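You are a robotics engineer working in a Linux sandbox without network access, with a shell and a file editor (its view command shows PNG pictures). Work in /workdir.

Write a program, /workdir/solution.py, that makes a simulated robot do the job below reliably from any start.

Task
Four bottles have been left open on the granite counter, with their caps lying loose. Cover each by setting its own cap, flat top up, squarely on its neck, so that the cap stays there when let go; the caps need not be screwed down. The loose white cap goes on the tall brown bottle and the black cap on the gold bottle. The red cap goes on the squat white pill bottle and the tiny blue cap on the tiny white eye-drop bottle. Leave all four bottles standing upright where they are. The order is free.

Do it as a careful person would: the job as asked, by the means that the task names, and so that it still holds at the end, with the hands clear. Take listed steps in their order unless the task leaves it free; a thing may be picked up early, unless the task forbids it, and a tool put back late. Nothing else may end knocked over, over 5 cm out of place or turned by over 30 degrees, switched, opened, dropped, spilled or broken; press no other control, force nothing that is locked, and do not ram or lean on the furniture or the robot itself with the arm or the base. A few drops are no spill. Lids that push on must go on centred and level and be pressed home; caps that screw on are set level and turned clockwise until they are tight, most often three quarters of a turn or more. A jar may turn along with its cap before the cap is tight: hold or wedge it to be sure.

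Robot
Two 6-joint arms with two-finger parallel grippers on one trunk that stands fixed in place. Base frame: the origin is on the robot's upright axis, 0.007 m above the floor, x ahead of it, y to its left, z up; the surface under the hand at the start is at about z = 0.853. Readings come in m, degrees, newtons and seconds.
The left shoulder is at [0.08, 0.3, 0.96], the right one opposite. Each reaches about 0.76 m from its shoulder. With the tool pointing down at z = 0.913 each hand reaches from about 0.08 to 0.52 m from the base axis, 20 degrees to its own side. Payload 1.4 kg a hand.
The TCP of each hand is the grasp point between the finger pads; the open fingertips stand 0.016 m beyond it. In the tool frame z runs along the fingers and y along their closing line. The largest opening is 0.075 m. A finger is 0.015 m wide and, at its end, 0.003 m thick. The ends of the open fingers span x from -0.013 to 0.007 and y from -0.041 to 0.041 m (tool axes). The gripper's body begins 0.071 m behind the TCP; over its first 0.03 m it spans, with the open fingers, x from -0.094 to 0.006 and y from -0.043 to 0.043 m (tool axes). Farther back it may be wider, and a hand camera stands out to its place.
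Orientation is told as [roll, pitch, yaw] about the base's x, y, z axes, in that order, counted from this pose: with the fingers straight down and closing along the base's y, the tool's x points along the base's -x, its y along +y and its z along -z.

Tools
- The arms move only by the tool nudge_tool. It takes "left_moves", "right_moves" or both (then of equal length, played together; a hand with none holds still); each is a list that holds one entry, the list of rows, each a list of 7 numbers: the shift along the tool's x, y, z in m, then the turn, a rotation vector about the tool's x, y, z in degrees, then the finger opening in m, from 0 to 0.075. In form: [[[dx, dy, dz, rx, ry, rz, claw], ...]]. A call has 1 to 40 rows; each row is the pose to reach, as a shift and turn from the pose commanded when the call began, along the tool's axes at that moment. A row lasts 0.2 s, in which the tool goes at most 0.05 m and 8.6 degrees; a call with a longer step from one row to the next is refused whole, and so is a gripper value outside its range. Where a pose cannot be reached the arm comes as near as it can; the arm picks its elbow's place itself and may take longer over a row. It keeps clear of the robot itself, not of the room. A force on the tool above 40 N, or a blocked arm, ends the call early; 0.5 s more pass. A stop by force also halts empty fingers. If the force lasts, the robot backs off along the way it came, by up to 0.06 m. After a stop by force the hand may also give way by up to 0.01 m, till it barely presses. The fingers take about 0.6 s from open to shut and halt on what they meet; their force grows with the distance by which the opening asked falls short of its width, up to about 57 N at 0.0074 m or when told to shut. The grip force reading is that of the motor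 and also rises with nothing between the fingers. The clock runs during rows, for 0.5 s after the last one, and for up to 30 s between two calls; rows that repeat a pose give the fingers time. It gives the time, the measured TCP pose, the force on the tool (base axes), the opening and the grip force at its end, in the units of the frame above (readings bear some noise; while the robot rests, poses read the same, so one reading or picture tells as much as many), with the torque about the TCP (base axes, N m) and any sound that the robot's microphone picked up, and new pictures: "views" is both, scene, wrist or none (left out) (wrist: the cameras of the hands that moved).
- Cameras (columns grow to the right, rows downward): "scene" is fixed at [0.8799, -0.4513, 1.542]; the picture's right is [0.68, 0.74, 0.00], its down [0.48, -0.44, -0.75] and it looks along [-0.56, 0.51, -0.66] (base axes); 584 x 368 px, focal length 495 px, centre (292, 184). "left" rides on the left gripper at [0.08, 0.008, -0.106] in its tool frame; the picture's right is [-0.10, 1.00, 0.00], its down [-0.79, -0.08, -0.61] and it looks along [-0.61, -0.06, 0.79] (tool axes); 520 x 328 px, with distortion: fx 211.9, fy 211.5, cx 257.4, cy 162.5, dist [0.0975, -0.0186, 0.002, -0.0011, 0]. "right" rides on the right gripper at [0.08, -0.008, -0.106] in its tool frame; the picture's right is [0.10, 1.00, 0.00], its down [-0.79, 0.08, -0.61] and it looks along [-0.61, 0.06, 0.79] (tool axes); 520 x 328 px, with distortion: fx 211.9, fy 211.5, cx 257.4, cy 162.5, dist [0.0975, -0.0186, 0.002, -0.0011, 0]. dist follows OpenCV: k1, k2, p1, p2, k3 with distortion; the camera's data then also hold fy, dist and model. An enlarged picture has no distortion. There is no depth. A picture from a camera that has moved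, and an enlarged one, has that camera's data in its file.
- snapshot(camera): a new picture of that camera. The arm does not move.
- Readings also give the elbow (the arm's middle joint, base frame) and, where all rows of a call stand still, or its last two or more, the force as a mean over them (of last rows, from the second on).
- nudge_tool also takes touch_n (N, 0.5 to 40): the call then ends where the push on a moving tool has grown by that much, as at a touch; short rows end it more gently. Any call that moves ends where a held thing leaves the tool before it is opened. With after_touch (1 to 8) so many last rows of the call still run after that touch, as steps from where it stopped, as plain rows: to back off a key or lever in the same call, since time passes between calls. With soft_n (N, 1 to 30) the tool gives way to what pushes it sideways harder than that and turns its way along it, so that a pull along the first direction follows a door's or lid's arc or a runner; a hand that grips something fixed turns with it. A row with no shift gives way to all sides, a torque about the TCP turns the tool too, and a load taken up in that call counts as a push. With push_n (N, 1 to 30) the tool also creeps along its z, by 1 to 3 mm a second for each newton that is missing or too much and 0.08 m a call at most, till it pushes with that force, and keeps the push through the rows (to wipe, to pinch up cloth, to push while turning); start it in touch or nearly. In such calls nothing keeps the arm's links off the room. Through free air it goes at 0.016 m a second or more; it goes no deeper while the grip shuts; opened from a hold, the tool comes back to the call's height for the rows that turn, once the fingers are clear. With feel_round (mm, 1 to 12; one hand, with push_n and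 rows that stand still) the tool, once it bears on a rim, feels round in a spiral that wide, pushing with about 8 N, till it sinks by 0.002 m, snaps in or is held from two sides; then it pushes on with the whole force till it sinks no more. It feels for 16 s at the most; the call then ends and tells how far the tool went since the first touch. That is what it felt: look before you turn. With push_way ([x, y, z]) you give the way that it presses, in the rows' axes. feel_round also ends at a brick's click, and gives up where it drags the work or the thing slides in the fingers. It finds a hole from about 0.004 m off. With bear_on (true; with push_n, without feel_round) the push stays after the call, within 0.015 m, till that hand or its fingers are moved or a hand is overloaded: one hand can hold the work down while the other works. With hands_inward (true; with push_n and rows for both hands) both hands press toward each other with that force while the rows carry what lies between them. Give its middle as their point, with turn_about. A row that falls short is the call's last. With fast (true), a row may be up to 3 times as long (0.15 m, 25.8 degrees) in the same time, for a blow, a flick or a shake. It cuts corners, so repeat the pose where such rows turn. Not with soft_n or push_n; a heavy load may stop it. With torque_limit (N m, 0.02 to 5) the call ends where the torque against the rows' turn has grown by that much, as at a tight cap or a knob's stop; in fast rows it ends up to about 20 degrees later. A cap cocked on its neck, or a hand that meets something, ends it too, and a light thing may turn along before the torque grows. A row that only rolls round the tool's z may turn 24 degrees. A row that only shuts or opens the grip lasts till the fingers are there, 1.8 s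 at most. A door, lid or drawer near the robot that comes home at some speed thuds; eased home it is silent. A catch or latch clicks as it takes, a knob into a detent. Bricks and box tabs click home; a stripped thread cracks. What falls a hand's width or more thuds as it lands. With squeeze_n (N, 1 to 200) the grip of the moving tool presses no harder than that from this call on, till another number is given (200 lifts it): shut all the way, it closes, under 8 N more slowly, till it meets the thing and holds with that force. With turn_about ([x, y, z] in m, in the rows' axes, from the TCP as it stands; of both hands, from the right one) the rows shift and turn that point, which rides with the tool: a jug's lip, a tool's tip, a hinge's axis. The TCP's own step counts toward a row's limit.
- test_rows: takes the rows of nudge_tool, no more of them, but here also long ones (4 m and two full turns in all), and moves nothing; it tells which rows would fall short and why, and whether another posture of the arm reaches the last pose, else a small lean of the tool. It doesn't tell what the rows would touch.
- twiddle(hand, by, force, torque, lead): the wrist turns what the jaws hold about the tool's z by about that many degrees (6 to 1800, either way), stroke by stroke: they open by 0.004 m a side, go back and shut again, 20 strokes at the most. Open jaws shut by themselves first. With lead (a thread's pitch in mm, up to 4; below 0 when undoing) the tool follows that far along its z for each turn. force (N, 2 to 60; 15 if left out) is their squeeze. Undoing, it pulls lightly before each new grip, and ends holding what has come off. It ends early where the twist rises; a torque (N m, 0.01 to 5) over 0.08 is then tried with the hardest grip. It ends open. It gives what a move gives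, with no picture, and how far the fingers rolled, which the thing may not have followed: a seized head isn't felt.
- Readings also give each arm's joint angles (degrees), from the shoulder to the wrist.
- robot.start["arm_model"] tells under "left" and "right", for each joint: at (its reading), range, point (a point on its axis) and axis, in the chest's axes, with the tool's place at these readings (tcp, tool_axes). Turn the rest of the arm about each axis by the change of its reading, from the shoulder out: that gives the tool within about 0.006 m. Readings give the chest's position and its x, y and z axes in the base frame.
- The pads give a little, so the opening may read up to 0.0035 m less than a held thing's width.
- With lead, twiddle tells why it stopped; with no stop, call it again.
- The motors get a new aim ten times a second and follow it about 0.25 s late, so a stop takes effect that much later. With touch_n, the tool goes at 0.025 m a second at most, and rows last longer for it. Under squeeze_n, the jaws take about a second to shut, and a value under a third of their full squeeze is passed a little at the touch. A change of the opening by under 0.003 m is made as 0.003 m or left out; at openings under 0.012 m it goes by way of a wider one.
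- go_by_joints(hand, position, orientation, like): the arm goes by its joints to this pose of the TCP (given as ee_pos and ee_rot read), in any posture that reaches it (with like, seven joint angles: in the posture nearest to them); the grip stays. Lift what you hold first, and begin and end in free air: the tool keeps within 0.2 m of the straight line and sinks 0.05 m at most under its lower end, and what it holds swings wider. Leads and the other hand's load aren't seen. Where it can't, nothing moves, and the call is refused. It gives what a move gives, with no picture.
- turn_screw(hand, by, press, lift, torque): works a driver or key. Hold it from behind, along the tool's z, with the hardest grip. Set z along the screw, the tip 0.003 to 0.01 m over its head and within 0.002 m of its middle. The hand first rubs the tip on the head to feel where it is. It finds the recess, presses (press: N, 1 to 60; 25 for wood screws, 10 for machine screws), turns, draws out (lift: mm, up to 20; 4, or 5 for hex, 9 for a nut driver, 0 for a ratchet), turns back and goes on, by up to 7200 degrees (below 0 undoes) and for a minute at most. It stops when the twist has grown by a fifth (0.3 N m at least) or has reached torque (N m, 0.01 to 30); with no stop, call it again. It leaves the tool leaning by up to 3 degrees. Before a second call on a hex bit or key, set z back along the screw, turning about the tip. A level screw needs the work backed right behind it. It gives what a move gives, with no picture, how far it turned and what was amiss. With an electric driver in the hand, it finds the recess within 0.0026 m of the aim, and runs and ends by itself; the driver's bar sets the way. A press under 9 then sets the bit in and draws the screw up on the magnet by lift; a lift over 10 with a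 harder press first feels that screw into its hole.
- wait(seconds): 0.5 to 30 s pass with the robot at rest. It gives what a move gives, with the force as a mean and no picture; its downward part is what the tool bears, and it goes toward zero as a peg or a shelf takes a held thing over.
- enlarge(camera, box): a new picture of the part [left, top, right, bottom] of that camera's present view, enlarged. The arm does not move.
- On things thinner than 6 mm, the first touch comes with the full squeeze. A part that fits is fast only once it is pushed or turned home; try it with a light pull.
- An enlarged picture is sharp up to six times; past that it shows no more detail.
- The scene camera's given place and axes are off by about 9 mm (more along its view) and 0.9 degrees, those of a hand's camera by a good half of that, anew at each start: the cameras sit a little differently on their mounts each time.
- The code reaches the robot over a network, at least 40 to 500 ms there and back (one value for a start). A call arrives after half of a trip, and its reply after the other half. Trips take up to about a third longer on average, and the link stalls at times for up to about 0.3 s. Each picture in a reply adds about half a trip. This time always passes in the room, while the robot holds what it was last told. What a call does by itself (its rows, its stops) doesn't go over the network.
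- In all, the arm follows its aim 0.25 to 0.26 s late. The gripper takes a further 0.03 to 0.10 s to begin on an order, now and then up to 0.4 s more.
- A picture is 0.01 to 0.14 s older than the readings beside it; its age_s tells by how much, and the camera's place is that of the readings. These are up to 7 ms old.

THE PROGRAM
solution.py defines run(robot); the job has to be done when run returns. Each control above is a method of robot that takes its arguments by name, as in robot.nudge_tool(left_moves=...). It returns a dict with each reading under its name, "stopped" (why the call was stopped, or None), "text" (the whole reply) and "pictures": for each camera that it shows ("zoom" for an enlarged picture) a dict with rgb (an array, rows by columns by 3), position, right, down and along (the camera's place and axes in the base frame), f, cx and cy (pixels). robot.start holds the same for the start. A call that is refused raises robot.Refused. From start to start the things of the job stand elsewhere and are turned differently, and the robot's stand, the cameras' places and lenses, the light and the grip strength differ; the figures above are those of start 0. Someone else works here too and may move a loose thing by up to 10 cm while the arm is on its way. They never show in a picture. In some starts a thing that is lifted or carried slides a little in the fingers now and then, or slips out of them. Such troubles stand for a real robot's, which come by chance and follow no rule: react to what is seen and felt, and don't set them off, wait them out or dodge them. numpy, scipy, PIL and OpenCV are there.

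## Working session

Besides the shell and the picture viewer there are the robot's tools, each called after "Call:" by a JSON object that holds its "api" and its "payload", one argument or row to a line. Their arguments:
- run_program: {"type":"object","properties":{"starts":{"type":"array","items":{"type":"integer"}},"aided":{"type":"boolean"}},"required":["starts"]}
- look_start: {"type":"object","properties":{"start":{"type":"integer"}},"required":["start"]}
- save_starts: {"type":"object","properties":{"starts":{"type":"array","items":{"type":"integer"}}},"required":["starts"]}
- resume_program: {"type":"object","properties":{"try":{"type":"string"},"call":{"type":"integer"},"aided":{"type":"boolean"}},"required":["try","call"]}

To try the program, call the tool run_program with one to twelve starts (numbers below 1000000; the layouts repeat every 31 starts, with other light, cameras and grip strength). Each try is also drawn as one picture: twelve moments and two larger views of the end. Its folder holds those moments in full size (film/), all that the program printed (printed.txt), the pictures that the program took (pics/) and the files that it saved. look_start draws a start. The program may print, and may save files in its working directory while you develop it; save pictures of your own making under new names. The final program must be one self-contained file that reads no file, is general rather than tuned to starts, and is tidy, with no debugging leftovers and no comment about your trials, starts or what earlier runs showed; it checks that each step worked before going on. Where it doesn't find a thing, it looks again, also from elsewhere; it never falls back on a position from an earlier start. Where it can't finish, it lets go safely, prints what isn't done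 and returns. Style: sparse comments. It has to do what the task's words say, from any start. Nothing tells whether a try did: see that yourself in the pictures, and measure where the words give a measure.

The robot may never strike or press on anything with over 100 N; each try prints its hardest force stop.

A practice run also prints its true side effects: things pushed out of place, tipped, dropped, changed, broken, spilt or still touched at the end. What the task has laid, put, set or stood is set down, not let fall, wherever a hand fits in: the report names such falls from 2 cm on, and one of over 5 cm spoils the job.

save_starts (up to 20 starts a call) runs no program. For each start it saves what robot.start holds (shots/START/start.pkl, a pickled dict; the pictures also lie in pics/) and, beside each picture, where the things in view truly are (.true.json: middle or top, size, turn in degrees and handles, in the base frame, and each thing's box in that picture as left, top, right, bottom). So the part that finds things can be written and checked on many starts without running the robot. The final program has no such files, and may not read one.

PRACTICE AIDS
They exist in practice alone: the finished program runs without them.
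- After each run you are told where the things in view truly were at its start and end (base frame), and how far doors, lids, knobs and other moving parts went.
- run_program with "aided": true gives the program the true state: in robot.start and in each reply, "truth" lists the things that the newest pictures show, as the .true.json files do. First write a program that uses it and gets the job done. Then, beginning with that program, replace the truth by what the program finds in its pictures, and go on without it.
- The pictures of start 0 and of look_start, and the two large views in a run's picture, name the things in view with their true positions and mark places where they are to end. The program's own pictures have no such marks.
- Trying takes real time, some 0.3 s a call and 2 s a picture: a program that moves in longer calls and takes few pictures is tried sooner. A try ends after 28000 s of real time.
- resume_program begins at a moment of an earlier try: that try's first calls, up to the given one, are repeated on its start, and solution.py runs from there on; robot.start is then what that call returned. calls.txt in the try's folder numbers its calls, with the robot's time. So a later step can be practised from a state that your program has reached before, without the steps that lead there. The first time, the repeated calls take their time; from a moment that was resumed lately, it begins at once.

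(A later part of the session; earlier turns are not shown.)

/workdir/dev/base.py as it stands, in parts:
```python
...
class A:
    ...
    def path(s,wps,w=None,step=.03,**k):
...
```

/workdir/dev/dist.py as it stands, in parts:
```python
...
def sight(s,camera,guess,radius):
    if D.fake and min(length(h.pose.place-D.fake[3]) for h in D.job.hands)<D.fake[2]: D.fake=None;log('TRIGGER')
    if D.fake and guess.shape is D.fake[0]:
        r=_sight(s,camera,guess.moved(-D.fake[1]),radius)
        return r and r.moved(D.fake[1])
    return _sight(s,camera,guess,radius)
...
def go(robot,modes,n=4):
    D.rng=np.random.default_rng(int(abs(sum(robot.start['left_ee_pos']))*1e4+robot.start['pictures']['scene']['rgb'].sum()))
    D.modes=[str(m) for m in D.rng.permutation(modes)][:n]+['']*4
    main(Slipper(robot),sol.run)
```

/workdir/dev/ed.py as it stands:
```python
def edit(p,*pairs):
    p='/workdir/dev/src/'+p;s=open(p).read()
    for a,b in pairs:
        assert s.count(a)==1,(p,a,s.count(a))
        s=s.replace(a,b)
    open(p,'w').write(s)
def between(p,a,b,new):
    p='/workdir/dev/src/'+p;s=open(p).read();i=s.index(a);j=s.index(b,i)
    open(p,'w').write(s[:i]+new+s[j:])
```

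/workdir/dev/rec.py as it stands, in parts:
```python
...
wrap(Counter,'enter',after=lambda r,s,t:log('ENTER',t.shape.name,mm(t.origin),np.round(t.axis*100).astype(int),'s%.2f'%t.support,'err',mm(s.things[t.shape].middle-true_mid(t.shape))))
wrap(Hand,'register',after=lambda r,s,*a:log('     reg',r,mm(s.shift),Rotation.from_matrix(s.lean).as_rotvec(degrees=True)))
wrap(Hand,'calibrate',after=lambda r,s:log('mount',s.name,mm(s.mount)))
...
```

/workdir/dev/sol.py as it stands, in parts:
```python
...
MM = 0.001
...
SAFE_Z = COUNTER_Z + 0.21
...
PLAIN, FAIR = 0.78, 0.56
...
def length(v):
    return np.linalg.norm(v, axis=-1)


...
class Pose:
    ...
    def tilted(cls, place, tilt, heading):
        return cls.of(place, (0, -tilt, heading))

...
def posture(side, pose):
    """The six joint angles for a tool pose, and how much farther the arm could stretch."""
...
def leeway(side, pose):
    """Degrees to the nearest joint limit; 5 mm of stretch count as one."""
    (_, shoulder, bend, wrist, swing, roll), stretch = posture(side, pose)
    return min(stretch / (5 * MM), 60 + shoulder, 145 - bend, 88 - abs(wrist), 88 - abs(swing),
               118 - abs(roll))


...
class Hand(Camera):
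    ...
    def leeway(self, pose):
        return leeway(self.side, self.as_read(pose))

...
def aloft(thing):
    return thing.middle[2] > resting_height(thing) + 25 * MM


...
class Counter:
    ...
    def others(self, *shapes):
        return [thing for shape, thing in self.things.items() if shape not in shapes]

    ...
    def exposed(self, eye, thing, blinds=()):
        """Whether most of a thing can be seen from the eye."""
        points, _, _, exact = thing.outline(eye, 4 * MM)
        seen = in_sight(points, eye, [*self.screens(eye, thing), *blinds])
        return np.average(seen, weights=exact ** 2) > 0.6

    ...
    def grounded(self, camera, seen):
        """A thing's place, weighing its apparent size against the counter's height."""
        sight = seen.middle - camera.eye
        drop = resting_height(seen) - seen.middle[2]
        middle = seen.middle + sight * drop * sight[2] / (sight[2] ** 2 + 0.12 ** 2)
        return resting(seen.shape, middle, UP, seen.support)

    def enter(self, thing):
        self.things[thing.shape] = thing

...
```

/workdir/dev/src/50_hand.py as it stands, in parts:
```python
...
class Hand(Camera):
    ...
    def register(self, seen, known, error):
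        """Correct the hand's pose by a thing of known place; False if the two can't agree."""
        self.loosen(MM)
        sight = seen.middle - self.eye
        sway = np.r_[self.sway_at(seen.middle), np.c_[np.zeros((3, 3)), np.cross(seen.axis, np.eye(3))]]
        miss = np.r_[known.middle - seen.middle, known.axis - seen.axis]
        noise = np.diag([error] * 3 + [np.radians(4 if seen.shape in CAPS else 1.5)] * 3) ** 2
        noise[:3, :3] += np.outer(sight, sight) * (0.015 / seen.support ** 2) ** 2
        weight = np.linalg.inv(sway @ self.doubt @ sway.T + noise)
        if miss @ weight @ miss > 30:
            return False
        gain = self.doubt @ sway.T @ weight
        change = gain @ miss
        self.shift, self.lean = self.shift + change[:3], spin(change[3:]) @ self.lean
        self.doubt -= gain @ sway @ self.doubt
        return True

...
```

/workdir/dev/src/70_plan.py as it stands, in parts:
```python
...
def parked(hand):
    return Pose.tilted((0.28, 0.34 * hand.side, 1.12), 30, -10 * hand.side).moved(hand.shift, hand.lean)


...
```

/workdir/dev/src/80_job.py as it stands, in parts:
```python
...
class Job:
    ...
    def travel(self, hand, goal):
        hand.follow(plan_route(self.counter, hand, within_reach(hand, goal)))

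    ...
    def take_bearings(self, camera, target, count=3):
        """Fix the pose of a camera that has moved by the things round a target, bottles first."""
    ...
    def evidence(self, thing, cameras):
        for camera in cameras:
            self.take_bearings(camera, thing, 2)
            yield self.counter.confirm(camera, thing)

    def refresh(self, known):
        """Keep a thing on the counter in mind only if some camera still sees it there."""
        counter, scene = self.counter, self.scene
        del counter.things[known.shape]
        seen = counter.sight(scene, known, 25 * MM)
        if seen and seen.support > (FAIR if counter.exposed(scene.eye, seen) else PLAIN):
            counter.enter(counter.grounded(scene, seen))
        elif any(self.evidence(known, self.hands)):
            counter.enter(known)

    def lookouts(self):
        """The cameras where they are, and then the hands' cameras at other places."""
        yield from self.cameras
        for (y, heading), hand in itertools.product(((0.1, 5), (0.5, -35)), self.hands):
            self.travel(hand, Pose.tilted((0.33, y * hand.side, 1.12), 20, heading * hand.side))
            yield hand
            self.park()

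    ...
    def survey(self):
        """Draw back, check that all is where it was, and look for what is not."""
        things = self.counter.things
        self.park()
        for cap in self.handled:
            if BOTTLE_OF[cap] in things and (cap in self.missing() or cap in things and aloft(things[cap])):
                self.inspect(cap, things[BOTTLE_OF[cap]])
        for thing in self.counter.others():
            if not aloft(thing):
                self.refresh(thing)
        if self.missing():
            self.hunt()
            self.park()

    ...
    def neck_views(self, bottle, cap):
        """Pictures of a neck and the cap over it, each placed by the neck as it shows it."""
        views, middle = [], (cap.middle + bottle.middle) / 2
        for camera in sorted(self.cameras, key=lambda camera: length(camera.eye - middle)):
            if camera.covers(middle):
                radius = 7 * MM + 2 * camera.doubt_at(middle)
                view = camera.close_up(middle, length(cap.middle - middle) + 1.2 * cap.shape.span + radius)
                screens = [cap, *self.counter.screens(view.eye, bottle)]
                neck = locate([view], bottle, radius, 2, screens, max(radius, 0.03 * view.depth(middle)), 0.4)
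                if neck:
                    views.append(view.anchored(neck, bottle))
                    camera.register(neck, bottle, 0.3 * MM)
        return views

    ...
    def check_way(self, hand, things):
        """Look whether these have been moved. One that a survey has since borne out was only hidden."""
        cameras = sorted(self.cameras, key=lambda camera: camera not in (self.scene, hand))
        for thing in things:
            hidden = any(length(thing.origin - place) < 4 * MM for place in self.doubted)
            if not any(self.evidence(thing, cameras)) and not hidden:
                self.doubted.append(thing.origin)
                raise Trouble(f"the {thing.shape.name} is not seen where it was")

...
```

```bash
cd /workdir; grep -nE "TRUTH|PRINT|SURVEYED|SEATED|PICK" runs/024_start155/log.txt | cut -c1-130 | head -80
```

```text
74: 19.3 c69 SURVEYED missing []
79: 19.3 c69 PRINT [pill bottle by [ 14 -15] at 1.00]
80: 19.3 c69 PICK blue cap left [  0.  -30.  -10.9]
110: 92.9 c87 TRUTH moved eye drops cap [0. 2. 0.] 0
148:137.8 c128 TRUTH moved eye drops [-3.  1.  0.] 1
157:138.8 c132 SEATED eye-drop bottle 4
258:211.5 c216 SURVEYED missing []
262:211.5 c216 PRINT [pill bottle by [13 -1] at 0.09]
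263:211.5 c216 PICK red cap right [ -0.  -38.   40.9]
290:253.9 c236 TRUTH moved pain relief cap [ 1. -2.  0.] 0
369:377.1 c361 SEATED pill bottle 7
371:380.7 c362 TRUTH moved pain relief [-1.  0.  0.] 0
468:449.8 c444 SURVEYED missing []
471:449.8 c444 PRINT [white cap by [11 35] at 0.16]
472:449.8 c444 PICK white cap right [ -0.  -30.   -2.3]
500:464.4 c460 PRINT Setback: the white cap is not seen where it was.
598:531.7 c543 SURVEYED missing []
601:531.7 c543 PRINT [gold bottle by [40 22] at 0.16]
602:531.7 c543 PICK black cap right [  0.  -46.  -40.7]
653:585.9 c579 PRINT Setback: the gold bottle is not seen where it was.
688:595.8 c597 SURVEYED missing []
715:623.6 c616 PRINT Setback: the black cap is not seen over the gold bottle.
751:635.6 c635 SURVEYED missing []
779:663.7 c654 PRINT Setback: the black cap is not seen over the gold bottle.
917:767.5 c776 SURVEYED missing []
982:829.2 c816 SURVEYED missing []
985:829.2 c816 PICK black cap right [  0.  -34.   36.6]
1013:871.2 c835 TRUTH moved fish oil cap [-1.  2.  0.] 0
1024:872.8 c842 PRINT Setback: the gold bottle is not seen where it was.
1059:881.5 c860 SURVEYED missing []
1099:928.8 c896 SEATED gold bottle 3
1141:943.2 c919 SURVEYED missing []
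1143:943.2 c919 PICK white cap right [ -0. -42.  41.]
1174:968.2 c937 PRINT Setback: the white cap is not seen where it was.
1205:975.8 c954 SURVEYED missing []
1207:975.8 c954 PICK white cap right [ -0. -42.  41.]
1262:1024.1 c989 TRUTH moved peroxide cap [-2. -4.  0.] 0
1263:1025.8 c990 PRINT Setback: the fingers did not close on the white cap.
1290:1029.8 c1004 SURVEYED missing []
1292:1029.8 c1004 PICK white cap right [ -0. -42.  41.]
1347:1073.5 c1038 TRUTH moved peroxide cap [-1. -3.  0.] 0
1348:1075.4 c1039 PRINT Setback: the fingers did not close on the white cap.
1445:1139.3 c1124 SURVEYED missing []
1447:1139.3 c1124 PICK white cap right [  0.  -30.  -15.2]
1480:1152.6 c1143 PRINT Setback: the white cap is not seen where it was.
1587:1225.2 c1234 SURVEYED missing []
1589:1225.2 c1234 PICK white cap right [  0.  -30.  -16.2]
1698:1361.4 c1365 SEATED brown bottle 6
1700:1365.3 c1366 TRUTH moved peroxide [-2.  0. -1.] 0
1731:1375.1 c1383 SURVEYED missing []
```

```bash
cd /workdir && sed -n '1,74p;652,716p' runs/024_start155/log.txt | grep -v "  reg True" | cut -c1-135
```

```text
  3.3 c1 follow left [996] [ 280.  340. 1120.] [ -0. -30. -10.] err [ 1.   0.  -1.2] w75.0
  9.3 c7 mount left [  79.8    9.8 -104.9]
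 13.2 c8 follow right [995] [ 280. -340. 1120.] [  0. -30.  10.] err [ 3.1  1.  -0.9] w75.0
 19.3 c14 mount right [  84.   -5. -121.]
 19.3 c19   L0 scene gold bottle r10 d894 [18.6 40.6 46.7] [1.4 0.5] s0.91 
 19.3 c19 ENTER gold bottle [ 583.  -232.2  961. ] [  0   0 100] s0.91 err [ -8.  -21.2  -5.5]
 19.3 c20   L1 scene pill bottle r10 d874 [17.4 24.9 40.1] [1.6 0.8] s0.91 
 19.3 c20 ENTER pill bottle [ 553.6 -104.3  931. ] [  0   0 100] s0.91 err [-10.4 -15.3  -5.5]
 19.3 c21   L2 scene eye-drop bottle r10 d765 [22.7 12.9 52.2] [2.4 0.6] s0.84 
 19.3 c21 ENTER eye-drop bottle [534.8 189.  916. ] [  0   0 100] s0.84 err [-14.2  -2.   -6. ]
 19.3 c22   L3 scene brown bottle r10 d931 [23.5 32.7 34.1] [1.7 0.5] s0.94 
 19.3 c22 ENTER brown bottle [ 448.3 -220.5 1006. ] [  0   0 100] s0.94 err [-16.7 -26.5  -6. ]
 19.3 c23   L4 scene black cap r10 d1014 [25.9 30.6 45.4] [ 1.2 -0.2] s0.95 
 19.3 c23 ENTER black cap [ 413.2 -130.1  858. ] [  0   0 100] s0.95 err [-18.8 -17.1  -6. ]
 19.3 c24   L5 scene red cap r10 d926 [19.4 16.5 36.5] [-0.1 -1. ] s0.92 
 19.3 c24 ENTER red cap [438.2  36.1 858. ] [  0   0 100] s0.92 err [-18.8  -9.9  -6. ]
 19.3 c25   L6 scene blue cap r10 d844 [18.5  7.9 34.2] [-1.  -1.2] s0.95 
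 19.3 c25 ENTER blue cap [452.8 203.4 858. ] [  0   0 100] s0.95 err [-19.2  -1.6  -6. ]
 19.3 c26   L7 scene white cap r10 d991 [ 2.8 20.2  8.1] [2.5 0.2] s0.37 MISS
 19.3 c27   L8 scene white cap r10 d960 [ -1.6 -24.6 -27.3] [-0.4  0.1] s0.25 MISS
 19.3 c28   L9 scene white cap r10 d1050 [ 2.1 -0.1  6.3] [-0.9 -0.6] s0.18 MISS
 19.3 c29   L10 scene white cap r10 d894 [-13.1  -5.1 -15.4] [-1.5 -1. ] s0.24 MISS
 19.3 c30   L11 scene white cap r10 d932 [-12.2  -2.1 -17.3] [-0.6 -0.6] s0.29 MISS
 19.3 c30 ENTER gold bottle [ 612.1 -193.5  961. ] [  0   0 100] s0.91 err [21.1 17.5 -5.5]
 19.3 c30 ENTER pill bottle [584.1 -73.7 931. ] [  0   0 100] s0.91 err [20.1 15.3 -5.5]
 19.3 c30 ENTER eye-drop bottle [565.5 203.5 916. ] [  0   0 100] s0.84 err [16.5 12.5 -6. ]
 19.3 c30 ENTER brown bottle [ 487.  -178.4 1006. ] [  0   0 100] s0.94 err [22.  15.6 -6. ]
 19.3 c30 ENTER black cap [452.5 -97.5 858. ] [  0   0 100] s0.95 err [20.5 15.5 -6. ]
 19.3 c30 ENTER red cap [475.2  59.1 858. ] [  0   0 100] s0.92 err [18.2 13.1 -6. ]
 19.3 c30 ENTER blue cap [488.2 217.5 858. ] [  0   0 100] s0.95 err [16.2 12.5 -6. ]
 19.3 c31 SURVEY
 19.3 c32   L12 scene gold bottle r25 d842 [2.7 6.1 7.4] [ 0.3 -0. ] s0.91 
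 19.3 c32 ENTER gold bottle [ 612.1 -193.5  961. ] [  0   0 100] s0.91 err [21.1 17.5 -5.5]
 19.3 c33   L13 scene pill bottle r25 d826 [0.7 1.  1.5] [0.4 0.3] s0.90 
 19.3 c33 ENTER pill bottle [584.1 -73.7 931. ] [  0   0 100] s0.90 err [20.1 15.3 -5.5]
 19.3 c34   L14 scene eye-drop bottle r25 d725 [ 6.6  3.6 15.7] [1.3 0.2] s0.81 
 19.3 c34 ENTER eye-drop bottle [565.5 203.5 916. ] [  0   0 100] s0.81 err [16.5 12.5 -6. ]
 19.3 c35   L15 scene brown bottle r25 d868 [-4.8 -7.3 -8.5] [ 0.5 -0. ] s0.92 
 19.3 c35 ENTER brown bottle [ 487.  -178.4 1006. ] [  0   0 100] s0.92 err [22.  15.6 -6. ]
 19.3 c36   L16 scene black cap r25 d959 [2.  2.3 3.7] [-0.2 -0.6] s0.96 
 19.3 c36 ENTER black cap [452.5 -97.5 858. ] [  0   0 100] s0.96 err [20.5 15.5 -6. ]
 19.3 c37   L17 scene red cap r25 d878 [-1.7 -1.4 -3.5] [-0.6 -0.1] s0.93 
 19.3 c37 ENTER red cap [475.2  59.1 858. ] [  0   0 100] s0.93 err [18.2 13.1 -6. ]
 19.3 c38   L18 scene blue cap r25 d802 [-1.5 -0.5 -3.5] [-1.8 -1.5] s0.96 
 19.3 c38 ENTER blue cap [488.2 217.4 858. ] [  0   0 100] s0.96 err [16.2 12.4 -6. ]
 19.3 c43   L19 scene white cap r10 d1028 [ -2.3 -17.7 -14.4] [ 0.6 -1.7] s0.35 MISS
 19.3 c44   L20 scene white cap r10 d1015 [ 0.1  0.8 -1.8] [ 2.8 -1.5] s0.40 MISS
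 19.3 c45   L21 scene white cap r10 d941 [ -4.3 -16.1 -26.3] [0.4 1. ] s0.33 MISS
 19.3 c46   L22 scene white cap r10 d938 [10.1  5.4 15.3] [0.1 0. ] s0.32 MISS
 19.3 c47   L23 scene white cap r10 d994 [-4.9 -8.5 -9.7] [-1.5 -0.1] s0.23 MISS
 19.3 c48   L24 left pill bottle r136 d568 [  3.5 -19.3   5.2] [ 1.1 -0.7] s0.67 
 19.3 c49   L25 left brown bottle r53 d476 [-0.2 -4.3  3.7] [ 0.8 -0.4] s0.84 
 19.3 c50   L26 left gold bottle r35 d606 [-5.9 11.2  6.6] [ 0.2 -0.7] s0.84 
 19.3 c51   L27 left red cap r32 d462 [-2.2 -1.7 -4.8] [-1.1  0.9] s0.94 
 19.3 c56   L28 left white cap r10 d726 [2.8 1.7 0.4] [-0.3  0. ] s0.32 MISS
 19.3 c57   L29 left white cap r10 d744 [-1.1  1.6  1.7] [ 0.9 -1.1] s0.38 MISS
 19.3 c58   L30 left white cap r10 d569 [  4.2 -12.   -5.6] [ 0.9 -2.2] s0.29 MISS
 19.3 c59   L31 left white cap r10 d611 [-22.3  32.6  16.6] [-3.3  1.3] s0.38 MISS
 19.3 c60   L32 left white cap r10 d649 [-12.3   5.2   9.9] [-1.2 -0.1] s0.33 MISS
 19.3 c61   L33 right pill bottle r118 d547 [-45.2  -9.  -18.5] [ 0.8 -0.5] s0.79 
 19.3 c62   L34 right brown bottle r39 d381 [ 7.2  2.9 -0.5] [2.8 0.1] s0.94 
 19.3 c63   L35 right gold bottle r29 d515 [-2.6 -3.4  0. ] [2.6 0.7] s0.85 
 19.3 c64   L36 right red cap r31 d469 [-1.2  1.5  0.1] [-0.   0.3] s0.92 
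 19.3 c69   L37 right white cap r10 d387 [-1.1 -0.5  1.1] [0.  0.2] s0.86 
 19.3 c69 ENTER white cap [ 456.7 -279.5  858. ] [  0   0 100] s0.86 err [21.7 14.5 -6. ]
 19.3 c69 SURVEYED missing []
585.9 c579   L331 left gold bottle r32 d545 [ 1.1 34.   4.7] [-0.5 -0.4] s0.07 MISS
585.9 c579 PRINT Setback: the gold bottle is not seen where it was.
585.9 c579 SURVEY
595.8 c580 follow right [1026, 1121] [ 297.9 -322.  1121. ] [ -2.7 -44.6  10.8] err [ 0.5 -0.9 -3.2] w35.4
595.8 c581   L332 scene gold bottle r25 d873 [ 11.6 -39.9 -51.7] [-0.3 -2.9] s0.21 MISS
595.8 c582   L333 left capped pill bottle r29 d531 [ 1.7 -1.9 -1.3] [-0.1  0.1] s0.89 
595.8 c583   L334 left capped eye-drop bottle r28 d457 [-1.5  3.4  0.9] [-0.1  0. ] s0.92 
595.8 c584   L335 left gold bottle r27 d544 [  2.6  28.3 -11.2] [0.4 1.2] s0.07 MISS
595.8 c585   L336 right brown bottle r55 d375 [ 3.  12.3 -8.9] [ 2.6 -0.5] s0.84 
595.8 c586   L337 right capped pill bottle r30 d498 [-1.1 -0.9  4. ] [-0.9  0.1] s0.85 
595.8 c587   L338 right gold bottle r27 d458 [29.6 16.3  5.3] [-0.7 -0.3] s0.87 
595.8 c587 ENTER gold bottle [ 571.4 -215.6  961. ] [  0   0 100] s0.91 err [-19.6  -4.6  -5.5]
595.8 c588   L339 scene brown bottle r25 d868 [-4.8 -7.4 -8.6] [0.6 0. ] s0.92 
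595.8 c588 ENTER brown bottle [ 487.  -178.4 1006. ] [  0   0 100] s0.92 err [22.  15.6 -6. ]
595.8 c589   L340 scene capped eye-drop bottle r25 d727 [1.  0.5 3. ] [-0.9 -1.1] s0.87 
595.8 c589 ENTER capped eye-drop bottle [561.8 204.1 916. ] [  0   0 100] s0.87 err [16.8 13.1 -6. ]
595.8 c590   L341 scene capped pill bottle r25 d828 [-2.  -3.3 -4.7] [-0.7 -1.9] s0.90 
595.8 c590 ENTER capped pill bottle [581.4 -73.6 931. ] [  0   0 100] s0.90 err [19.4 15.4 -6.5]
595.8 c591   L342 scene white cap r25 d1036 [5.  7.6 8.8] [-0.   1.1] s0.03 MISS
595.8 c592   L343 left gold bottle r27 d544 [-15.3  54.4  11.2] [-0.5 -0.9] s0.08 MISS
595.8 c593   L344 left capped pill bottle r24 d530 [ 1.7 -2.1 -1.1] [-0.1  0.1] s0.89 
595.8 c594   L345 left capped eye-drop bottle r25 d457 [-1.2  2.8  0.8] [-0.  0.] s0.92 
595.8 c595   L346 right brown bottle r23 d386 [-7.9 -3.7 -3.8] [ 2.4 -0.6] s0.81 
595.8 c596   L347 right gold bottle r22 d467 [20.4  8.6  2.8] [ 0.3 -0.7] s0.88 
595.8 c597   L348 right white cap r22 d366 [-23.5  -1.   -1.1] [ 0.1 -1. ] s0.86 
595.8 c597 ENTER white cap [ 458.4 -279.9  858. ] [  0   0 100] s0.80 err [23.4 14.1 -6. ]
595.8 c597 SURVEYED missing []
595.8 c598   L349 scene gold bottle r10 d873 [2.6 4.4 3.6] [0.3 0.3] s0.00 MISS
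595.8 c599   L350 right gold bottle r19 d462 [25.3  9.8  1.7] [ 0.6 -0.2] s0.87 
595.8 c600   L351 scene brown bottle r10 d868 [-4.7 -7.1 -8.3] [ 0.5 -0. ] s0.92 
595.8 c601   L352 scene capped pill bottle r10 d828 [-1.9 -3.2 -4.7] [-0.7 -1.9] s0.90 
612.3 c602 follow right [1120, 1038] [ 567.2 -220.4 1013.9] [ -0.  -45.9  49.4] err [-0.4 -2.5 -0. ] w35.4
612.3 c603   L353 right brown bottle r46 d134 [-9.  -1.2  1.1] [-0.4  0.3] s0.85 
612.3 c604   L354 right gold bottle r25 d156 [26.8  0.3 12.5] [-4.5  1.6] s0.40 MISS
612.3 c605   L355 scene gold bottle r10 d873 [-3.1 -6.6 -6.7] [0.4 0.1] s-0.00 MISS
612.3 c606   L356 right brown bottle r23 d128 [-0.4 -0.9  0.3] [-0.2 -0.2] s0.88 
612.3 c607   L357 right capped pill bottle r26 d276 [ 4.7 -3.8  1.4] [-0.1  0.1] s0.92 
612.3 c608   L358 right gold bottle r19 d153 [25.4  2.5 13.1] [-5.7 -4.6] s0.35 MISS
612.3 c609   L359 left capped pill bottle r23 d530 [ 1.2 -1.9 -0.8] [-0.1 -0.2] s0.87 
612.3 c610   L360 left capped eye-drop bottle r23 d457 [-0.9  2.5  0.5] [-0.1  0.1] s0.91 
612.3 c611   L361 left gold bottle r24 d544 [-2.5 31.3 -8.8] [0.7 1.3] s0.03 MISS
623.6 c612 follow left [1113, 1068] [ 417.9  -87.4 1068. ] [  0.  -50.  -39.9] err [0.4 6.4 2. ] w75.0
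623.6 c613   L362 left brown bottle r48 d252 [-7.  -9.4  4.6] [1.7 0.7] s0.86 
623.6 c614   L363 right gold bottle r14 d153 [18.6  0.5 11.7] [1.9 1.1] s0.11 MISS
623.6 c615   L364 left gold bottle r19 d341 [-1.8  9.1  7.2] [-0.5 -0.5] s0.00 MISS
623.6 c616   L365 scene gold bottle r7 d873 [-1.2 -2.7 -2.2] [ 0.1 -0.2] s-0.00 MISS
623.6 c616 PRINT Setback: the black cap is not seen over the gold bottle.
623.6 c616 SURVEY
```

```bash
cd /workdir && grep -n "ENTER white\|ENTER gold\|ENTER capped gold" runs/024_start155/log.txt | cut -c1-120 | tail -22;  sed -n '1143,1174p;1228,1263p' runs/024_start155/log.txt | cut -c1-150
```

```text
687:595.8 c597 ENTER white cap [ 458.4 -279.9  858. ] [  0   0 100] s0.80 err [23.4 14.1 -6. ]
731:635.6 c625 ENTER gold bottle [ 571.4 -215.6  961. ] [  0   0 100] s0.91 err [-19.6  -4.6  -5.5]
750:635.6 c635 ENTER white cap [ 458.4 -279.9  858. ] [  0   0 100] s0.80 err [23.4 14.1 -6. ]
795:675.3 c663 ENTER gold bottle [ 571.4 -215.6  961. ] [  0   0 100] s0.91 err [-19.6  -4.6  -5.5]
915:759.9 c775 ENTER white cap [ 453.4 -279.2  858. ] [  0   0 100] s0.83 err [18.4 14.8 -6. ]
960:829.2 c805 ENTER gold bottle [ 571.4 -215.6  961. ] [  0   0 100] s0.91 err [-19.6  -4.6  -5.5]
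979:829.2 c815 ENTER white cap [ 453.4 -279.2  858. ] [  0   0 100] s0.83 err [18.4 14.8 -6. ]
1039:881.5 c850 ENTER gold bottle [ 571.4 -215.6  961. ] [  0   0 100] s0.91 err [-19.6  -4.6  -5.5]
1058:881.5 c860 ENTER white cap [ 453.4 -279.2  858. ] [  0   0 100] s0.83 err [18.4 14.8 -6. ]
1111:943.2 c903 ENTER capped gold bottle [ 571.4 -215.6  961. ] [  0   0 100] s0.00 err [-18.6  -3.6  -5.5]
1132:943.2 c914 ENTER white cap [ 453.4 -279.2  858. ] [  0   0 100] s0.83 err [18.4 14.8 -6. ]
1140:943.2 c919 ENTER capped gold bottle [ 571.4 -215.6  961. ] [  0   0 100] s0.00 err [-18.6  -3.6  -5.5]
1196:975.8 c949 ENTER white cap [ 453.4 -279.2  858. ] [  0   0 100] s0.83 err [18.4 14.8 -6. ]
1204:975.8 c954 ENTER capped gold bottle [ 571.4 -215.6  961. ] [  0   0 100] s0.00 err [-18.6  -3.6  -5.5]
1285:1029.8 c1002 ENTER white cap [ 453.4 -279.2  858. ] [  0   0 100] s0.83 err [20.4 18.8 -6. ]
1289:1029.8 c1004 ENTER capped gold bottle [ 571.4 -215.6  961. ] [  0   0 100] s0.00 err [-18.6  -3.6  -5.5]
1372:1079.3 c1053 ENTER capped gold bottle [ 571.4 -215.6  961. ] [  0   0 100] s0.00 err [-18.6  -3.6  -5.5]
1443:1130.9 c1123 ENTER white cap [ 448.8 -287.6  858. ] [  0   0 100] s0.82 err [16.8 13.4 -6. ]
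1501:1160.2 c1154 ENTER capped gold bottle [ 571.4 -215.6  961. ] [  0   0 100] s0.00 err [-18.6  -3.6  -5.5]
1585:1216.7 c1233 ENTER white cap [ 450.1 -287.9  858. ] [  0   0 100] s0.80 err [18.1 13.1 -6. ]
1699:1361.4 c1365 ENTER white cap [ 486.2 -178.8  996. ] [  3   2 100] s0.83 err [19.5 14.3 -7. ]
1728:1375.1 c1382 ENTER capped gold bottle [ 571.4 -215.6  961. ] [  0   0 100] s0.00 err [-18.6  -3.6  -5.5]
943.2 c919 PICK white cap right [ -0. -42.  41.]
943.2 c920   L585 right brown bottle r21 d378 [-1.6 -3.3 -8. ] [ 2.8 -0.2] s0.84 
943.2 c920      reg True [ 8.9 17.6  6.6] [ 0.8 -2.2 -4.3]
943.2 c921   L586 right capped gold bottle r20 d463 [26.8  8.4 -4.5] [ 2.  -0.1] s0.85 
943.2 c921      reg True [ 5.3 16.6  5.8] [ 0.8 -2.4 -4.3]
961.4 c922 follow right [1122, 1068] [ 373.6 -348.7 1068. ] [ -8.7 -37.5  46. ] err [ 0.3  0.6 -2.3] w58.1
961.4 c923   L587 right capped gold bottle r51 d402 [29.9 17.5  5.4] [ 0.9 -0.3] s0.83 
961.4 c923      reg True [-14.7   5.1  -1.4] [ 0.3 -2.4 -4. ]
961.4 c924   L588 right capped eye-drop bottle r50 d698 [-11.   -4.8  -0.8] [ 0.6 -0.5] s0.86 
961.4 c924      reg True [-15.9   9.   -2.1] [ 0.2 -2.6 -4.8]
961.4 c925   L589 scene brown bottle r10 d868 [-4.5 -6.8 -7.9] [0.4 0. ] s0.93 
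961.4 c926   L590 scene capped gold bottle r10 d873 [-3.5 -5.6 -5.8] [-0.3  1.6] s0.00 MISS
961.4 c927   L591 right brown bottle r28 d371 [-27.3  -6.6  -2.8] [1.1 0.6] s0.82 
961.4 c927      reg True [5.7 7.8 0.2] [ 0.4 -2.2 -3.5]
961.4 c928   L592 right white cap r24 d308 [-10.3  -0.7  -1.9] [ 0.8 -0.4] s0.85 
961.4 c928      reg True [11.8  8.1  0.2] [ 0.3 -2.4 -2.7]
961.4 c929   L593 right capped gold bottle r21 d401 [31.1 13.7 -1. ] [ 0.6 -0. ] s0.83 
961.4 c929      reg True [ 8.   7.1 -1.7] [ 0.3 -2.2 -2.4]
968.2 c930 follow right [1058, 996] [ 449.  -283.1  996.2] [ -0. -42.  41.] err [ 0.9 -0.5  4.4] w58.1
968.2 c931   L594 right capped gold bottle r35 d287 [28.9 10.2 -6.2] [0.4 0.5] s0.84 
968.2 c931      reg True [-10.9   2.1   1. ] [ 0.5 -2.3 -2.3]
968.2 c932   L595 right capped gold bottle r27 d304 [ 9.3  5.2 -2.6] [0.5 0.2] s0.83 
968.2 c932      reg True [-15.3   0.    1.6] [ 0.6 -2.5 -2.4]
968.2 c933   L596 right capped eye-drop bottle r42 d597 [-25.8 -11.2  -1.6] [ 0.1 -0.3] s0.87 
968.2 c933      reg True [-16.1   5.8   1.2] [ 0.7 -2.6 -4.3]
968.2 c934   L597 left brown bottle r25 d483 [-7.6 43.3 20. ] [-1.1 -0.1] s0.16 MISS
968.2 c935   L598 left capped gold bottle r25 d582 [-6.7 11.7  3. ] [ 0.1 -0.3] s0.87 
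968.2 c935      reg True [ 32.9  24.8 -10.6] [ 0.9 -0.3 -7. ]
968.2 c936   L599 left capped pill bottle r23 d552 [-21.7  -4.    0.7] [ 0.4 -0.5] s0.15 MISS
968.2 c937   L600 left capped eye-drop bottle r26 d450 [ -0.7 -10.5  -0.3] [-0.2  0.4] s0.92 
968.2 c937      reg True [ 33.7  27.3 -10. ] [ 0.9 -0.2 -7.1]
968.2 c937 PRINT Setback: the white cap is not seen where it was.
998.1 c967   L627 right capped gold bottle r27 d304 [ 9.2  5.5 -2.5] [0.6 0.2] s0.83 
998.1 c967      reg True [-15.   -0.3   1.5] [ 0.6 -2.5 -2.2]
998.1 c968   L628 right capped eye-drop bottle r42 d599 [-27.3 -11.   -1.8] [ 0.2 -0.2] s0.86 
998.1 c968      reg True [-15.8   5.7   1.1] [ 0.6 -2.6 -4.3]
998.1 c969   L629 left brown bottle r21 d484 [ 2.6 26.1 16.3] [-2.6  0.7] s0.15 MISS
998.1 c970   L630 left capped gold bottle r21 d583 [-6.8 12.5  3.2] [ 0.1 -0.3] s0.87 
998.1 c970      reg True [ 35.   27.4 -10.2] [ 0.9 -0.2 -7.2]
998.1 c971   L631 left capped pill bottle r20 d553 [-22.2  -0.1   1.9] [-0.2 -0.4] s0.18 MISS
998.1 c972   L632 left capped eye-drop bottle r22 d449 [ 0.5 -9.1  0.1] [-0.1  0.3] s0.92 
998.1 c972      reg True [ 35.2  28.8 -10. ] [ 0.9 -0.2 -7.3]
1004.3 c973 follow right [1003, 936] [ 449.  -283.1  936.2] [ -0. -42.  41.] err [-0.4 -2.4  3.4] w58.1
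1004.3 c974   L633 right capped gold bottle r26 d278 [ 9.2  6.1 -1.8] [1.4 1.1] s0.83 
1004.3 c974      reg True [-20.1   3.5   0.8] [ 1.  -3.1 -4.4]
1004.3 c975   L634 right white cap r25 d173 [-35.8  -8.   -1.9] [-0.5 -0.9] s0.85 
1004.3 c975      reg False [-20.1   3.5   0.8] [ 1.  -3.1 -4.4]
1004.3 c976   L635 right capped gold bottle r24 d283 [ 5.5  3.8 -0.5] [0.8 0.7] s0.84 
1004.3 c976      reg True [-22.3   2.2   0.4] [ 1.1 -3.3 -4.5]
1004.3 c977   L636 right capped eye-drop bottle r35 d572 [-16.  -12.3   4.5] [-0.9 -1. ] s0.79 
1004.3 c977      reg True [-22.2   4.6   0.9] [ 0.9 -3.2 -5.3]
1004.3 c978   L637 right white cap r22 d174 [-30.6   0.9  -8.4] [ 4.5 -0.7] s0.37 MISS
1004.3 c979   L638 left brown bottle r21 d484 [14.2  4.4 13.3] [-0.8 -3.4] s0.20 MISS
1004.3 c980   L639 left capped gold bottle r20 d583 [-6.9 12.6  3.2] [ 0.  -0.3] s0.86 
1004.3 c980      reg True [ 35.3  27.8 -10.2] [ 0.9 -0.2 -7.3]
1004.3 c981   L640 left capped pill bottle r20 d553 [-21.2  -0.3   1.7] [-0.6  1.4] s0.17 MISS
1004.3 c982   L641 left capped eye-drop bottle r21 d449 [ 0.7 -8.8  0.1] [-0.1  0.3] s0.92 
1004.3 c982      reg True [ 35.4  29.  -10. ] [ 0.9 -0.2 -7.3]
1013.0 c983 settle right [ 449.  -283.1  898.2] [ -0. -42.  41.] lee 32.3 err [ 2.8 -0.8 -0.2] jl [ -7 -18 -25  30  25   2] w58.1
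1013.0 c984   L642 right white cap r25 d159 [-21.6  10.3  -2. ] [-2.5  2.1] s0.44 MISS
1013.0 c985   L643 right capped eye-drop bottle r32 d556 [-5.3 -4.1  2.3] [0.7 1.2] s0.45 
1013.0 c985      reg True [-21.8   4.8  -0.2] [ 1.  -3.3 -5.4]
1013.0 c986   L644 right white cap r25 d158 [-25.9   5.4   0.2] [-2.2  4.8] s0.50 
1013.0 c986      reg True [-3.  -2.6  1.4] [ 1.  -3.3 -3.5]
1017.7 c987 settle right [ 449.  -283.1  879.2] [ -0. -42.  41.] lee 38.2 err [-0.2  0.1 -0.1] jl [  0 -14 -29  23   3   5] w58.1
1020.7 c988 settle right [ 449.  -283.1  876.2] [ -0. -42.  41.] lee 38.5 err [ 0.9 -0.4 -0.2] jl [  2 -35  -3  11   9  17] w58.1
1024.1 c989 TRUTH moved peroxide cap [-2. -4.  0.] 0
1025.8 c990 PRINT Setback: the fingers did not close on the white cap.
```

```bash
cd /workdir && sed -n '160,258p' runs/024_start155/log.txt | grep -v "reg True" | grep -v "white cap r10.*MISS" | cut -c1-130 | head -70
```

```text
144.8 c134 SURVEY
149.4 c135 follow right [1066, 1117] [ 298.2 -316.  1117.1] [ -2.2 -43.2  10.1] err [ 1.3 -0.7 -3.2] w74.6
153.6 c136 follow left [960, 1110] [ 301.7  353.8 1110.6] [  8.1 -39.7 -16. ] err [ 2.1 -0.3 -2.1] w38.0
153.6 c137   L72 left eye-drop bottle r56 d456 [-2.1  4.4 -5.8] [-0.1  0. ] s0.67 
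153.6 c138   L73 right eye-drop bottle r72 d533 [-13.8  13.3 -12.9] [ 1.4 -1.1] s0.58 
153.6 c139   L74 scene eye-drop bottle r7 d725 [-1.1  1.9  5.9] [0.8 0. ] s0.44 
153.6 c139   L75 left+right+scene blue cap r6 d457 [ 0.  -0.1  0.3] [-0.4 -0.3] s0.90 
153.6 c139 ENTER capped eye-drop bottle [565.5 203.5 916. ] [  0   0 100] s0.00 err [20.5 12.5 -6. ]
153.6 c140   L76 scene gold bottle r25 d842 [2.8 6.3 7.7] [ 0.4 -0.1] s0.92 
153.6 c140 ENTER gold bottle [ 612.1 -193.5  961. ] [  0   0 100] s0.92 err [21.1 17.5 -5.5]
153.6 c141   L77 scene pill bottle r25 d827 [ 15.1 -14.3   1.6] [0.5 0.4] s0.91 
153.6 c141 ENTER pill bottle [584.1 -73.7 931. ] [  0   0 100] s0.91 err [20.1 15.3 -5.5]
153.6 c142   L78 scene brown bottle r25 d868 [-4.7 -7.  -8.2] [0.6 0. ] s0.92 
153.6 c142 ENTER brown bottle [ 487.  -178.4 1006. ] [  0   0 100] s0.92 err [22.  15.6 -6. ]
153.6 c143   L79 scene black cap r25 d959 [2.  2.3 3.6] [-0.1 -0.6] s0.96 
153.6 c143 ENTER black cap [452.5 -97.5 858. ] [  0   0 100] s0.96 err [20.5 15.5 -6. ]
153.6 c144   L80 scene red cap r25 d878 [-1.6 -1.4 -3.4] [-0.6 -0.1] s0.93 
153.6 c144 ENTER red cap [475.2  59.1 858. ] [  0   0 100] s0.93 err [18.2 13.1 -6. ]
153.6 c145   L81 scene white cap r25 d1036 [-19.  -28.2 -35.3] [ 0.1 -3.7] s0.61 
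153.6 c146   L82 left gold bottle r54 d576 [-5.7  0.2 -0.5] [ 1.9 -1.9] s0.74 
153.6 c147   L83 left pill bottle r26 d525 [ 1.4 -0.5  1. ] [-0.5  0.6] s0.87 
153.6 c148   L84 right brown bottle r43 d368 [ 7.3 10.7 -7.8] [ 2.9 -0. ] s0.79 
153.6 c149   L85 right gold bottle r32 d498 [-10.1  -5.7   4.4] [-0.2  0. ] s0.87 
153.6 c150   L86 scene capped eye-drop bottle r25 d725 [-2.6  1.1  3.2] [-0.9 -1. ] s0.88 
153.6 c150 ENTER capped eye-drop bottle [561.8 204.1 916. ] [  0   0 100] s0.88 err [16.8 13.1 -6. ]
153.6 c160   L92 left pill bottle r24 d526 [0.2 0.6 1.1] [-0.1  0.4] s0.87 
153.6 c161   L93 left gold bottle r21 d571 [-3.5  2.7  1. ] [ 1.2 -1.4] s0.81 
153.6 c162   L94 left red cap r23 d408 [ 8.2 -5.7 -4.4] [-0.7  0.4] s0.95 
153.6 c163   L95 left capped eye-drop bottle r23 d452 [1.4 0.5 0.4] [-0.  0.] s0.91 
153.6 c173   L101 right pill bottle r24 d491 [ 2.7  1.3 -0.6] [-0.8 -0.2] s0.86 
153.6 c174   L102 right brown bottle r23 d369 [ 6.6  4.4 -3.3] [-1.3 -0.5] s0.83 
153.6 c175   L103 right gold bottle r23 d497 [-8.4 -4.4  2.9] [0.2 0.1] s0.87 
153.6 c176   L104 right red cap r19 d419 [ 4.9  4.2 -1.2] [0.4 0.3] s0.94 
153.6 c181   L105 right white cap r10 d737 [2.2 1.2 0.3] [8.8 6. ] s0.61 
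153.6 c182   L106 left capped eye-drop bottle r22 d452 [1.2 0.4 0.3] [-0.1  0. ] s0.92 
153.6 c183   L107 left pill bottle r19 d528 [-0.8  0.3  0.7] [-0.8  0.7] s0.87 
153.6 c184   L108 left white cap r22 d715 [-17.3   9.3  10.8] [ 1.2 -0.6] s0.33 MISS
186.4 c188 follow left [1109, 1120] [ 330.  100. 1120.] [-16.8 -34.8  12.9] err [-0.5  0.   2.2] w38.0
186.4 c189   L112 left pill bottle r59 d441 [-2.2 -6.3  6.4] [-0.8  1.1] s0.90 
186.4 c190   L113 left brown bottle r32 d332 [ 3.5 -3.9 -0.9] [ 1.5 -1. ] s0.87 
186.4 c191   L114 left gold bottle r25 d467 [-2.9  1.4  1.9] [ 1.3 -0.6] s0.86 
186.4 c192   L115 left red cap r27 d342 [ 4.7 -1.9 -6. ] [-1.1  0.6] s0.91 
186.4 c198   L117 left white cap r10 d637 [ 0.9  0.3 -0.5] [5.  0.3] s0.60 
186.4 c199   L118 right capped eye-drop bottle r18 d522 [ 3.9  1.1 -0.8] [0.5 0.2] s0.91 
186.4 c200   L119 right pill bottle r20 d494 [ 0.2  0.2 -0.6] [-0.5 -0.1] s0.85 
186.4 c201   L120 right white cap r20 d726 [-21.5 -21.9  10.9] [-1.1  0.8] s0.36 MISS
199.3 c205 follow left [1118, 1108] [ 297.9  353.5 1108.2] [  8.7 -40.5 -15.7] err [2.3 2.4 0.9] w38.0
202.7 c206 follow right [1122, 1120] [ 330. -100. 1120.] [ 16.8 -34.8 -12.9] err [-4.3 -1.7 -1.7] w74.6
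202.7 c207   L124 right pill bottle r56 d447 [ 14.  -23.2   1.3] [2.2 2.4] s0.79 
202.7 c208   L125 right brown bottle r34 d331 [-0.1 -3.3 -0.3] [-0.7  0.3] s0.89 
202.7 c209   L126 right red cap r29 d380 [ 0.2 -0.4 -3.9] [-1.5  0.7] s0.96 
202.7 c210   L127 right capped eye-drop bottle r26 d462 [-3.3  0.3  1. ] [-1.2  0.7] s0.91 
202.7 c215   L128 right white cap r10 d330 [-0.9  1.1  2.5] [-1.   0.6] s0.80 
202.7 c215 ENTER white cap [ 458.1 -282.2  858. ] [  0   0 100] s0.80 err [23.1 11.8 -6. ]
211.5 c216 follow right [1113, 1121] [ 289.5 -311.6 1121.4] [  0.  -45.8   8.8] err [ 1.1 -0.2  0.2] w74.6
211.5 c216 SURVEYED missing []
```

```bash
cd /workdir/dev && python3 - <<'E'
from sol import *
np.set_printoptions(precision=1,suppress=True)
for x,z in [(.28,1.12),(.28,1.09),(.28,1.07),(.25,1.07),(.25,1.1),(.31,1.1)]:
    print(x,z,[(t,round(float(leeway(1,Pose.tilted((x,.34,z),t,-10))),1)) for t in (20,25,30,35,40)],posture(1,Pose.tilted((x,.34,z),30,-10))[0])
for y,h in ((.1,5),(.5,-35)):
  for z in (1.12,1.07): print(y,z,[(t,round(float(leeway(1,Pose.tilted((.33,y,z),t,h))),1)) for t in (20,25,30,35,40)])
E
grep -h "follow left.*\[ 2[6-9]\|follow left.*\[ 30" ../runs/021_*/log.txt | awk 'NR%9==0' | cut -c1-120 | head
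```

```text
0.28 1.12 [(20, -17.4), (25, -12.8), (30, -8.3), (35, -3.8), (40, 0.7)] [ 15.3 -18.1  74.2  96.3 -12.3  22.3]
0.28 1.09 [(20, -10.3), (25, -6.0), (30, -1.8), (35, 2.4), (40, 6.7)] [ 15.3 -21.5  84.1  89.8 -12.3  22.3]
0.28 1.07 [(20, -5.8), (25, -1.7), (30, 2.4), (35, 6.5), (40, 10.6)] [ 15.3 -23.3  90.2  85.6 -12.3  22.3]
0.25 1.07 [(20, -8.1), (25, -4.6), (30, -1.1), (35, 2.3), (40, 5.7)] [ 18.3 -28.8  92.8  89.1 -13.7  25. ]
0.25 1.1 [(20, -14.6), (25, -10.9), (30, -7.1), (35, -3.5), (40, 0.1)] [ 18.3 -25.7  83.6  95.1 -13.7  25. ]
0.31 1.1 [(20, -11.3), (25, -6.4), (30, -1.5), (35, 3.5), (40, 8.4)] [ 13.1 -14.9  77.5  89.5 -11.3  20.3]
0.1 1.12 [(20, -24.5), (25, -18.4), (30, -12.8), (35, -7.4), (40, -2.1)]
0.1 1.07 [(20, -9.0), (25, -4.2), (30, 0.6), (35, 5.3), (40, 10.1)]
0.5 1.12 [(20, -38.0), (25, -35.5), (30, -33.4), (35, -31.7), (40, -30.5)]
0.5 1.07 [(20, -20.0), (25, -18.6), (30, -17.4), (35, -16.5), (40, -15.8)]
324.3 c314 follow left [962, 1108] [ 306.7  341.4 1108.5] [  6.3 -39.7  -9.5] err [ 0.2 -1.  -3.3] w37.8
238.5 c231 follow left [973, 1109] [ 267.8  340.8 1109.1] [  6.1 -38.2 -13.1] err [ 0.7  0.3 -2.4] w46.6
  3.4 c1 follow left [996] [ 280.  340. 1120.] [ -0. -30. -10.] err [ 0.8  0.4 -2.8] w75.1
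120.7 c123 follow left [948, 1127] [ 296.5  332.3 1127.6] [  4.2 -42.4 -11.5] err [ 0.3  1.  -5.3] w37.8
  3.2 c1 follow left [995] [ 280.  340. 1120.] [ -0. -30. -10.] err [ 2.4  1.5 -3.2] w75.0
  3.3 c1 follow left [995] [ 280.  340. 1120.] [ -0. -30. -10.] err [ 1.   0.4 -3.4] w75.0
```

```bash
cd /workdir/dev && python3 - <<'E'
from ed import *
between('80_job.py','    def refresh(self, known):','    def lookouts','''    def cameras_near(self, point):
        return sorted(self.cameras, key=lambda camera: length(camera.eye - point))

    def place_anew(self, camera, known):
        self.take_bearings(camera, known)
        seen = self.counter.sight(camera, known, 25 * MM)
        if seen and seen.support > (FAIR if self.counter.exposed(camera.eye, seen) else PLAIN):
            self.counter.enter(self.counter.grounded(camera, seen))
            return True
        return False

    def refresh(self):
        """Keep the things on the counter in mind only if some camera still sees them there."""
        standing = [thing for thing in self.counter.others() if not aloft(thing)]
        unseen = [thing for thing in standing if not self.place_anew(self.scene, thing)]
        for thing in unseen:
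            del self.counter.things[thing.shape]
        for thing in unseen:
            for camera in self.cameras_near(thing.origin):
                if camera in self.hands and self.place_anew(camera, thing):
                    break

''')
edit('80_job.py',('''        for thing in self.counter.others():
            if not aloft(thing):
                self.refresh(thing)
''','''        self.refresh()
'''),('''for camera in sorted(self.cameras, key=lambda camera: length(camera.eye - middle)):''','for camera in self.cameras_near(middle):'),
('''itertools.product(((0.1, 5), (0.5, -35)), self.hands):
            self.travel(hand, Pose.tilted((0.33, y * hand.side, 1.12), 20, heading * hand.side))''','''itertools.product(((0.1, 0), (0.48, -15)), self.hands):
            self.travel(hand, Pose.tilted((0.32, y * hand.side, SAFE_Z), 30, heading * hand.side))'''),
('''            hidden = any(length(thing.origin - place) < 4 * MM for place in self.doubted)
            if not any(self.evidence(thing, cameras)) and not hidden:
                self.doubted.append(thing.origin)
''','''            hidden = any(length(thing.origin - place) < 6 * MM for place in self.doubted)
            if not any(self.evidence(thing, cameras)) and not hidden:
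                self.doubted.append(thing.origin)
'''))
edit('70_plan.py',('Pose.tilted((0.28, 0.34 * hand.side, 1.12), 30,','Pose.tilted((0.28, 0.34 * hand.side, 1.08), 34,'))
edit('50_hand.py',('''        if miss @ weight @ miss > 30:
''','''        self.chi = miss @ weight @ miss
        if miss @ weight @ miss > 18:
'''))
E
sed -i "s/log('     reg',r,mm(s.shift)/log('     reg',r,'chi %.1f'%getattr(s,'chi',0),mm(s.shift)/" rec.py
./build.sh; cat > ../solution.py <<'E'
import sys; sys.path.insert(0,'/workdir/dev')
from dist import *
def run(robot): go(robot,['slip_lift','slip_carry','slip_neck','slip_carry'])
E
cd .. && python3 -c "import solution"
```

```text
(no output)
```

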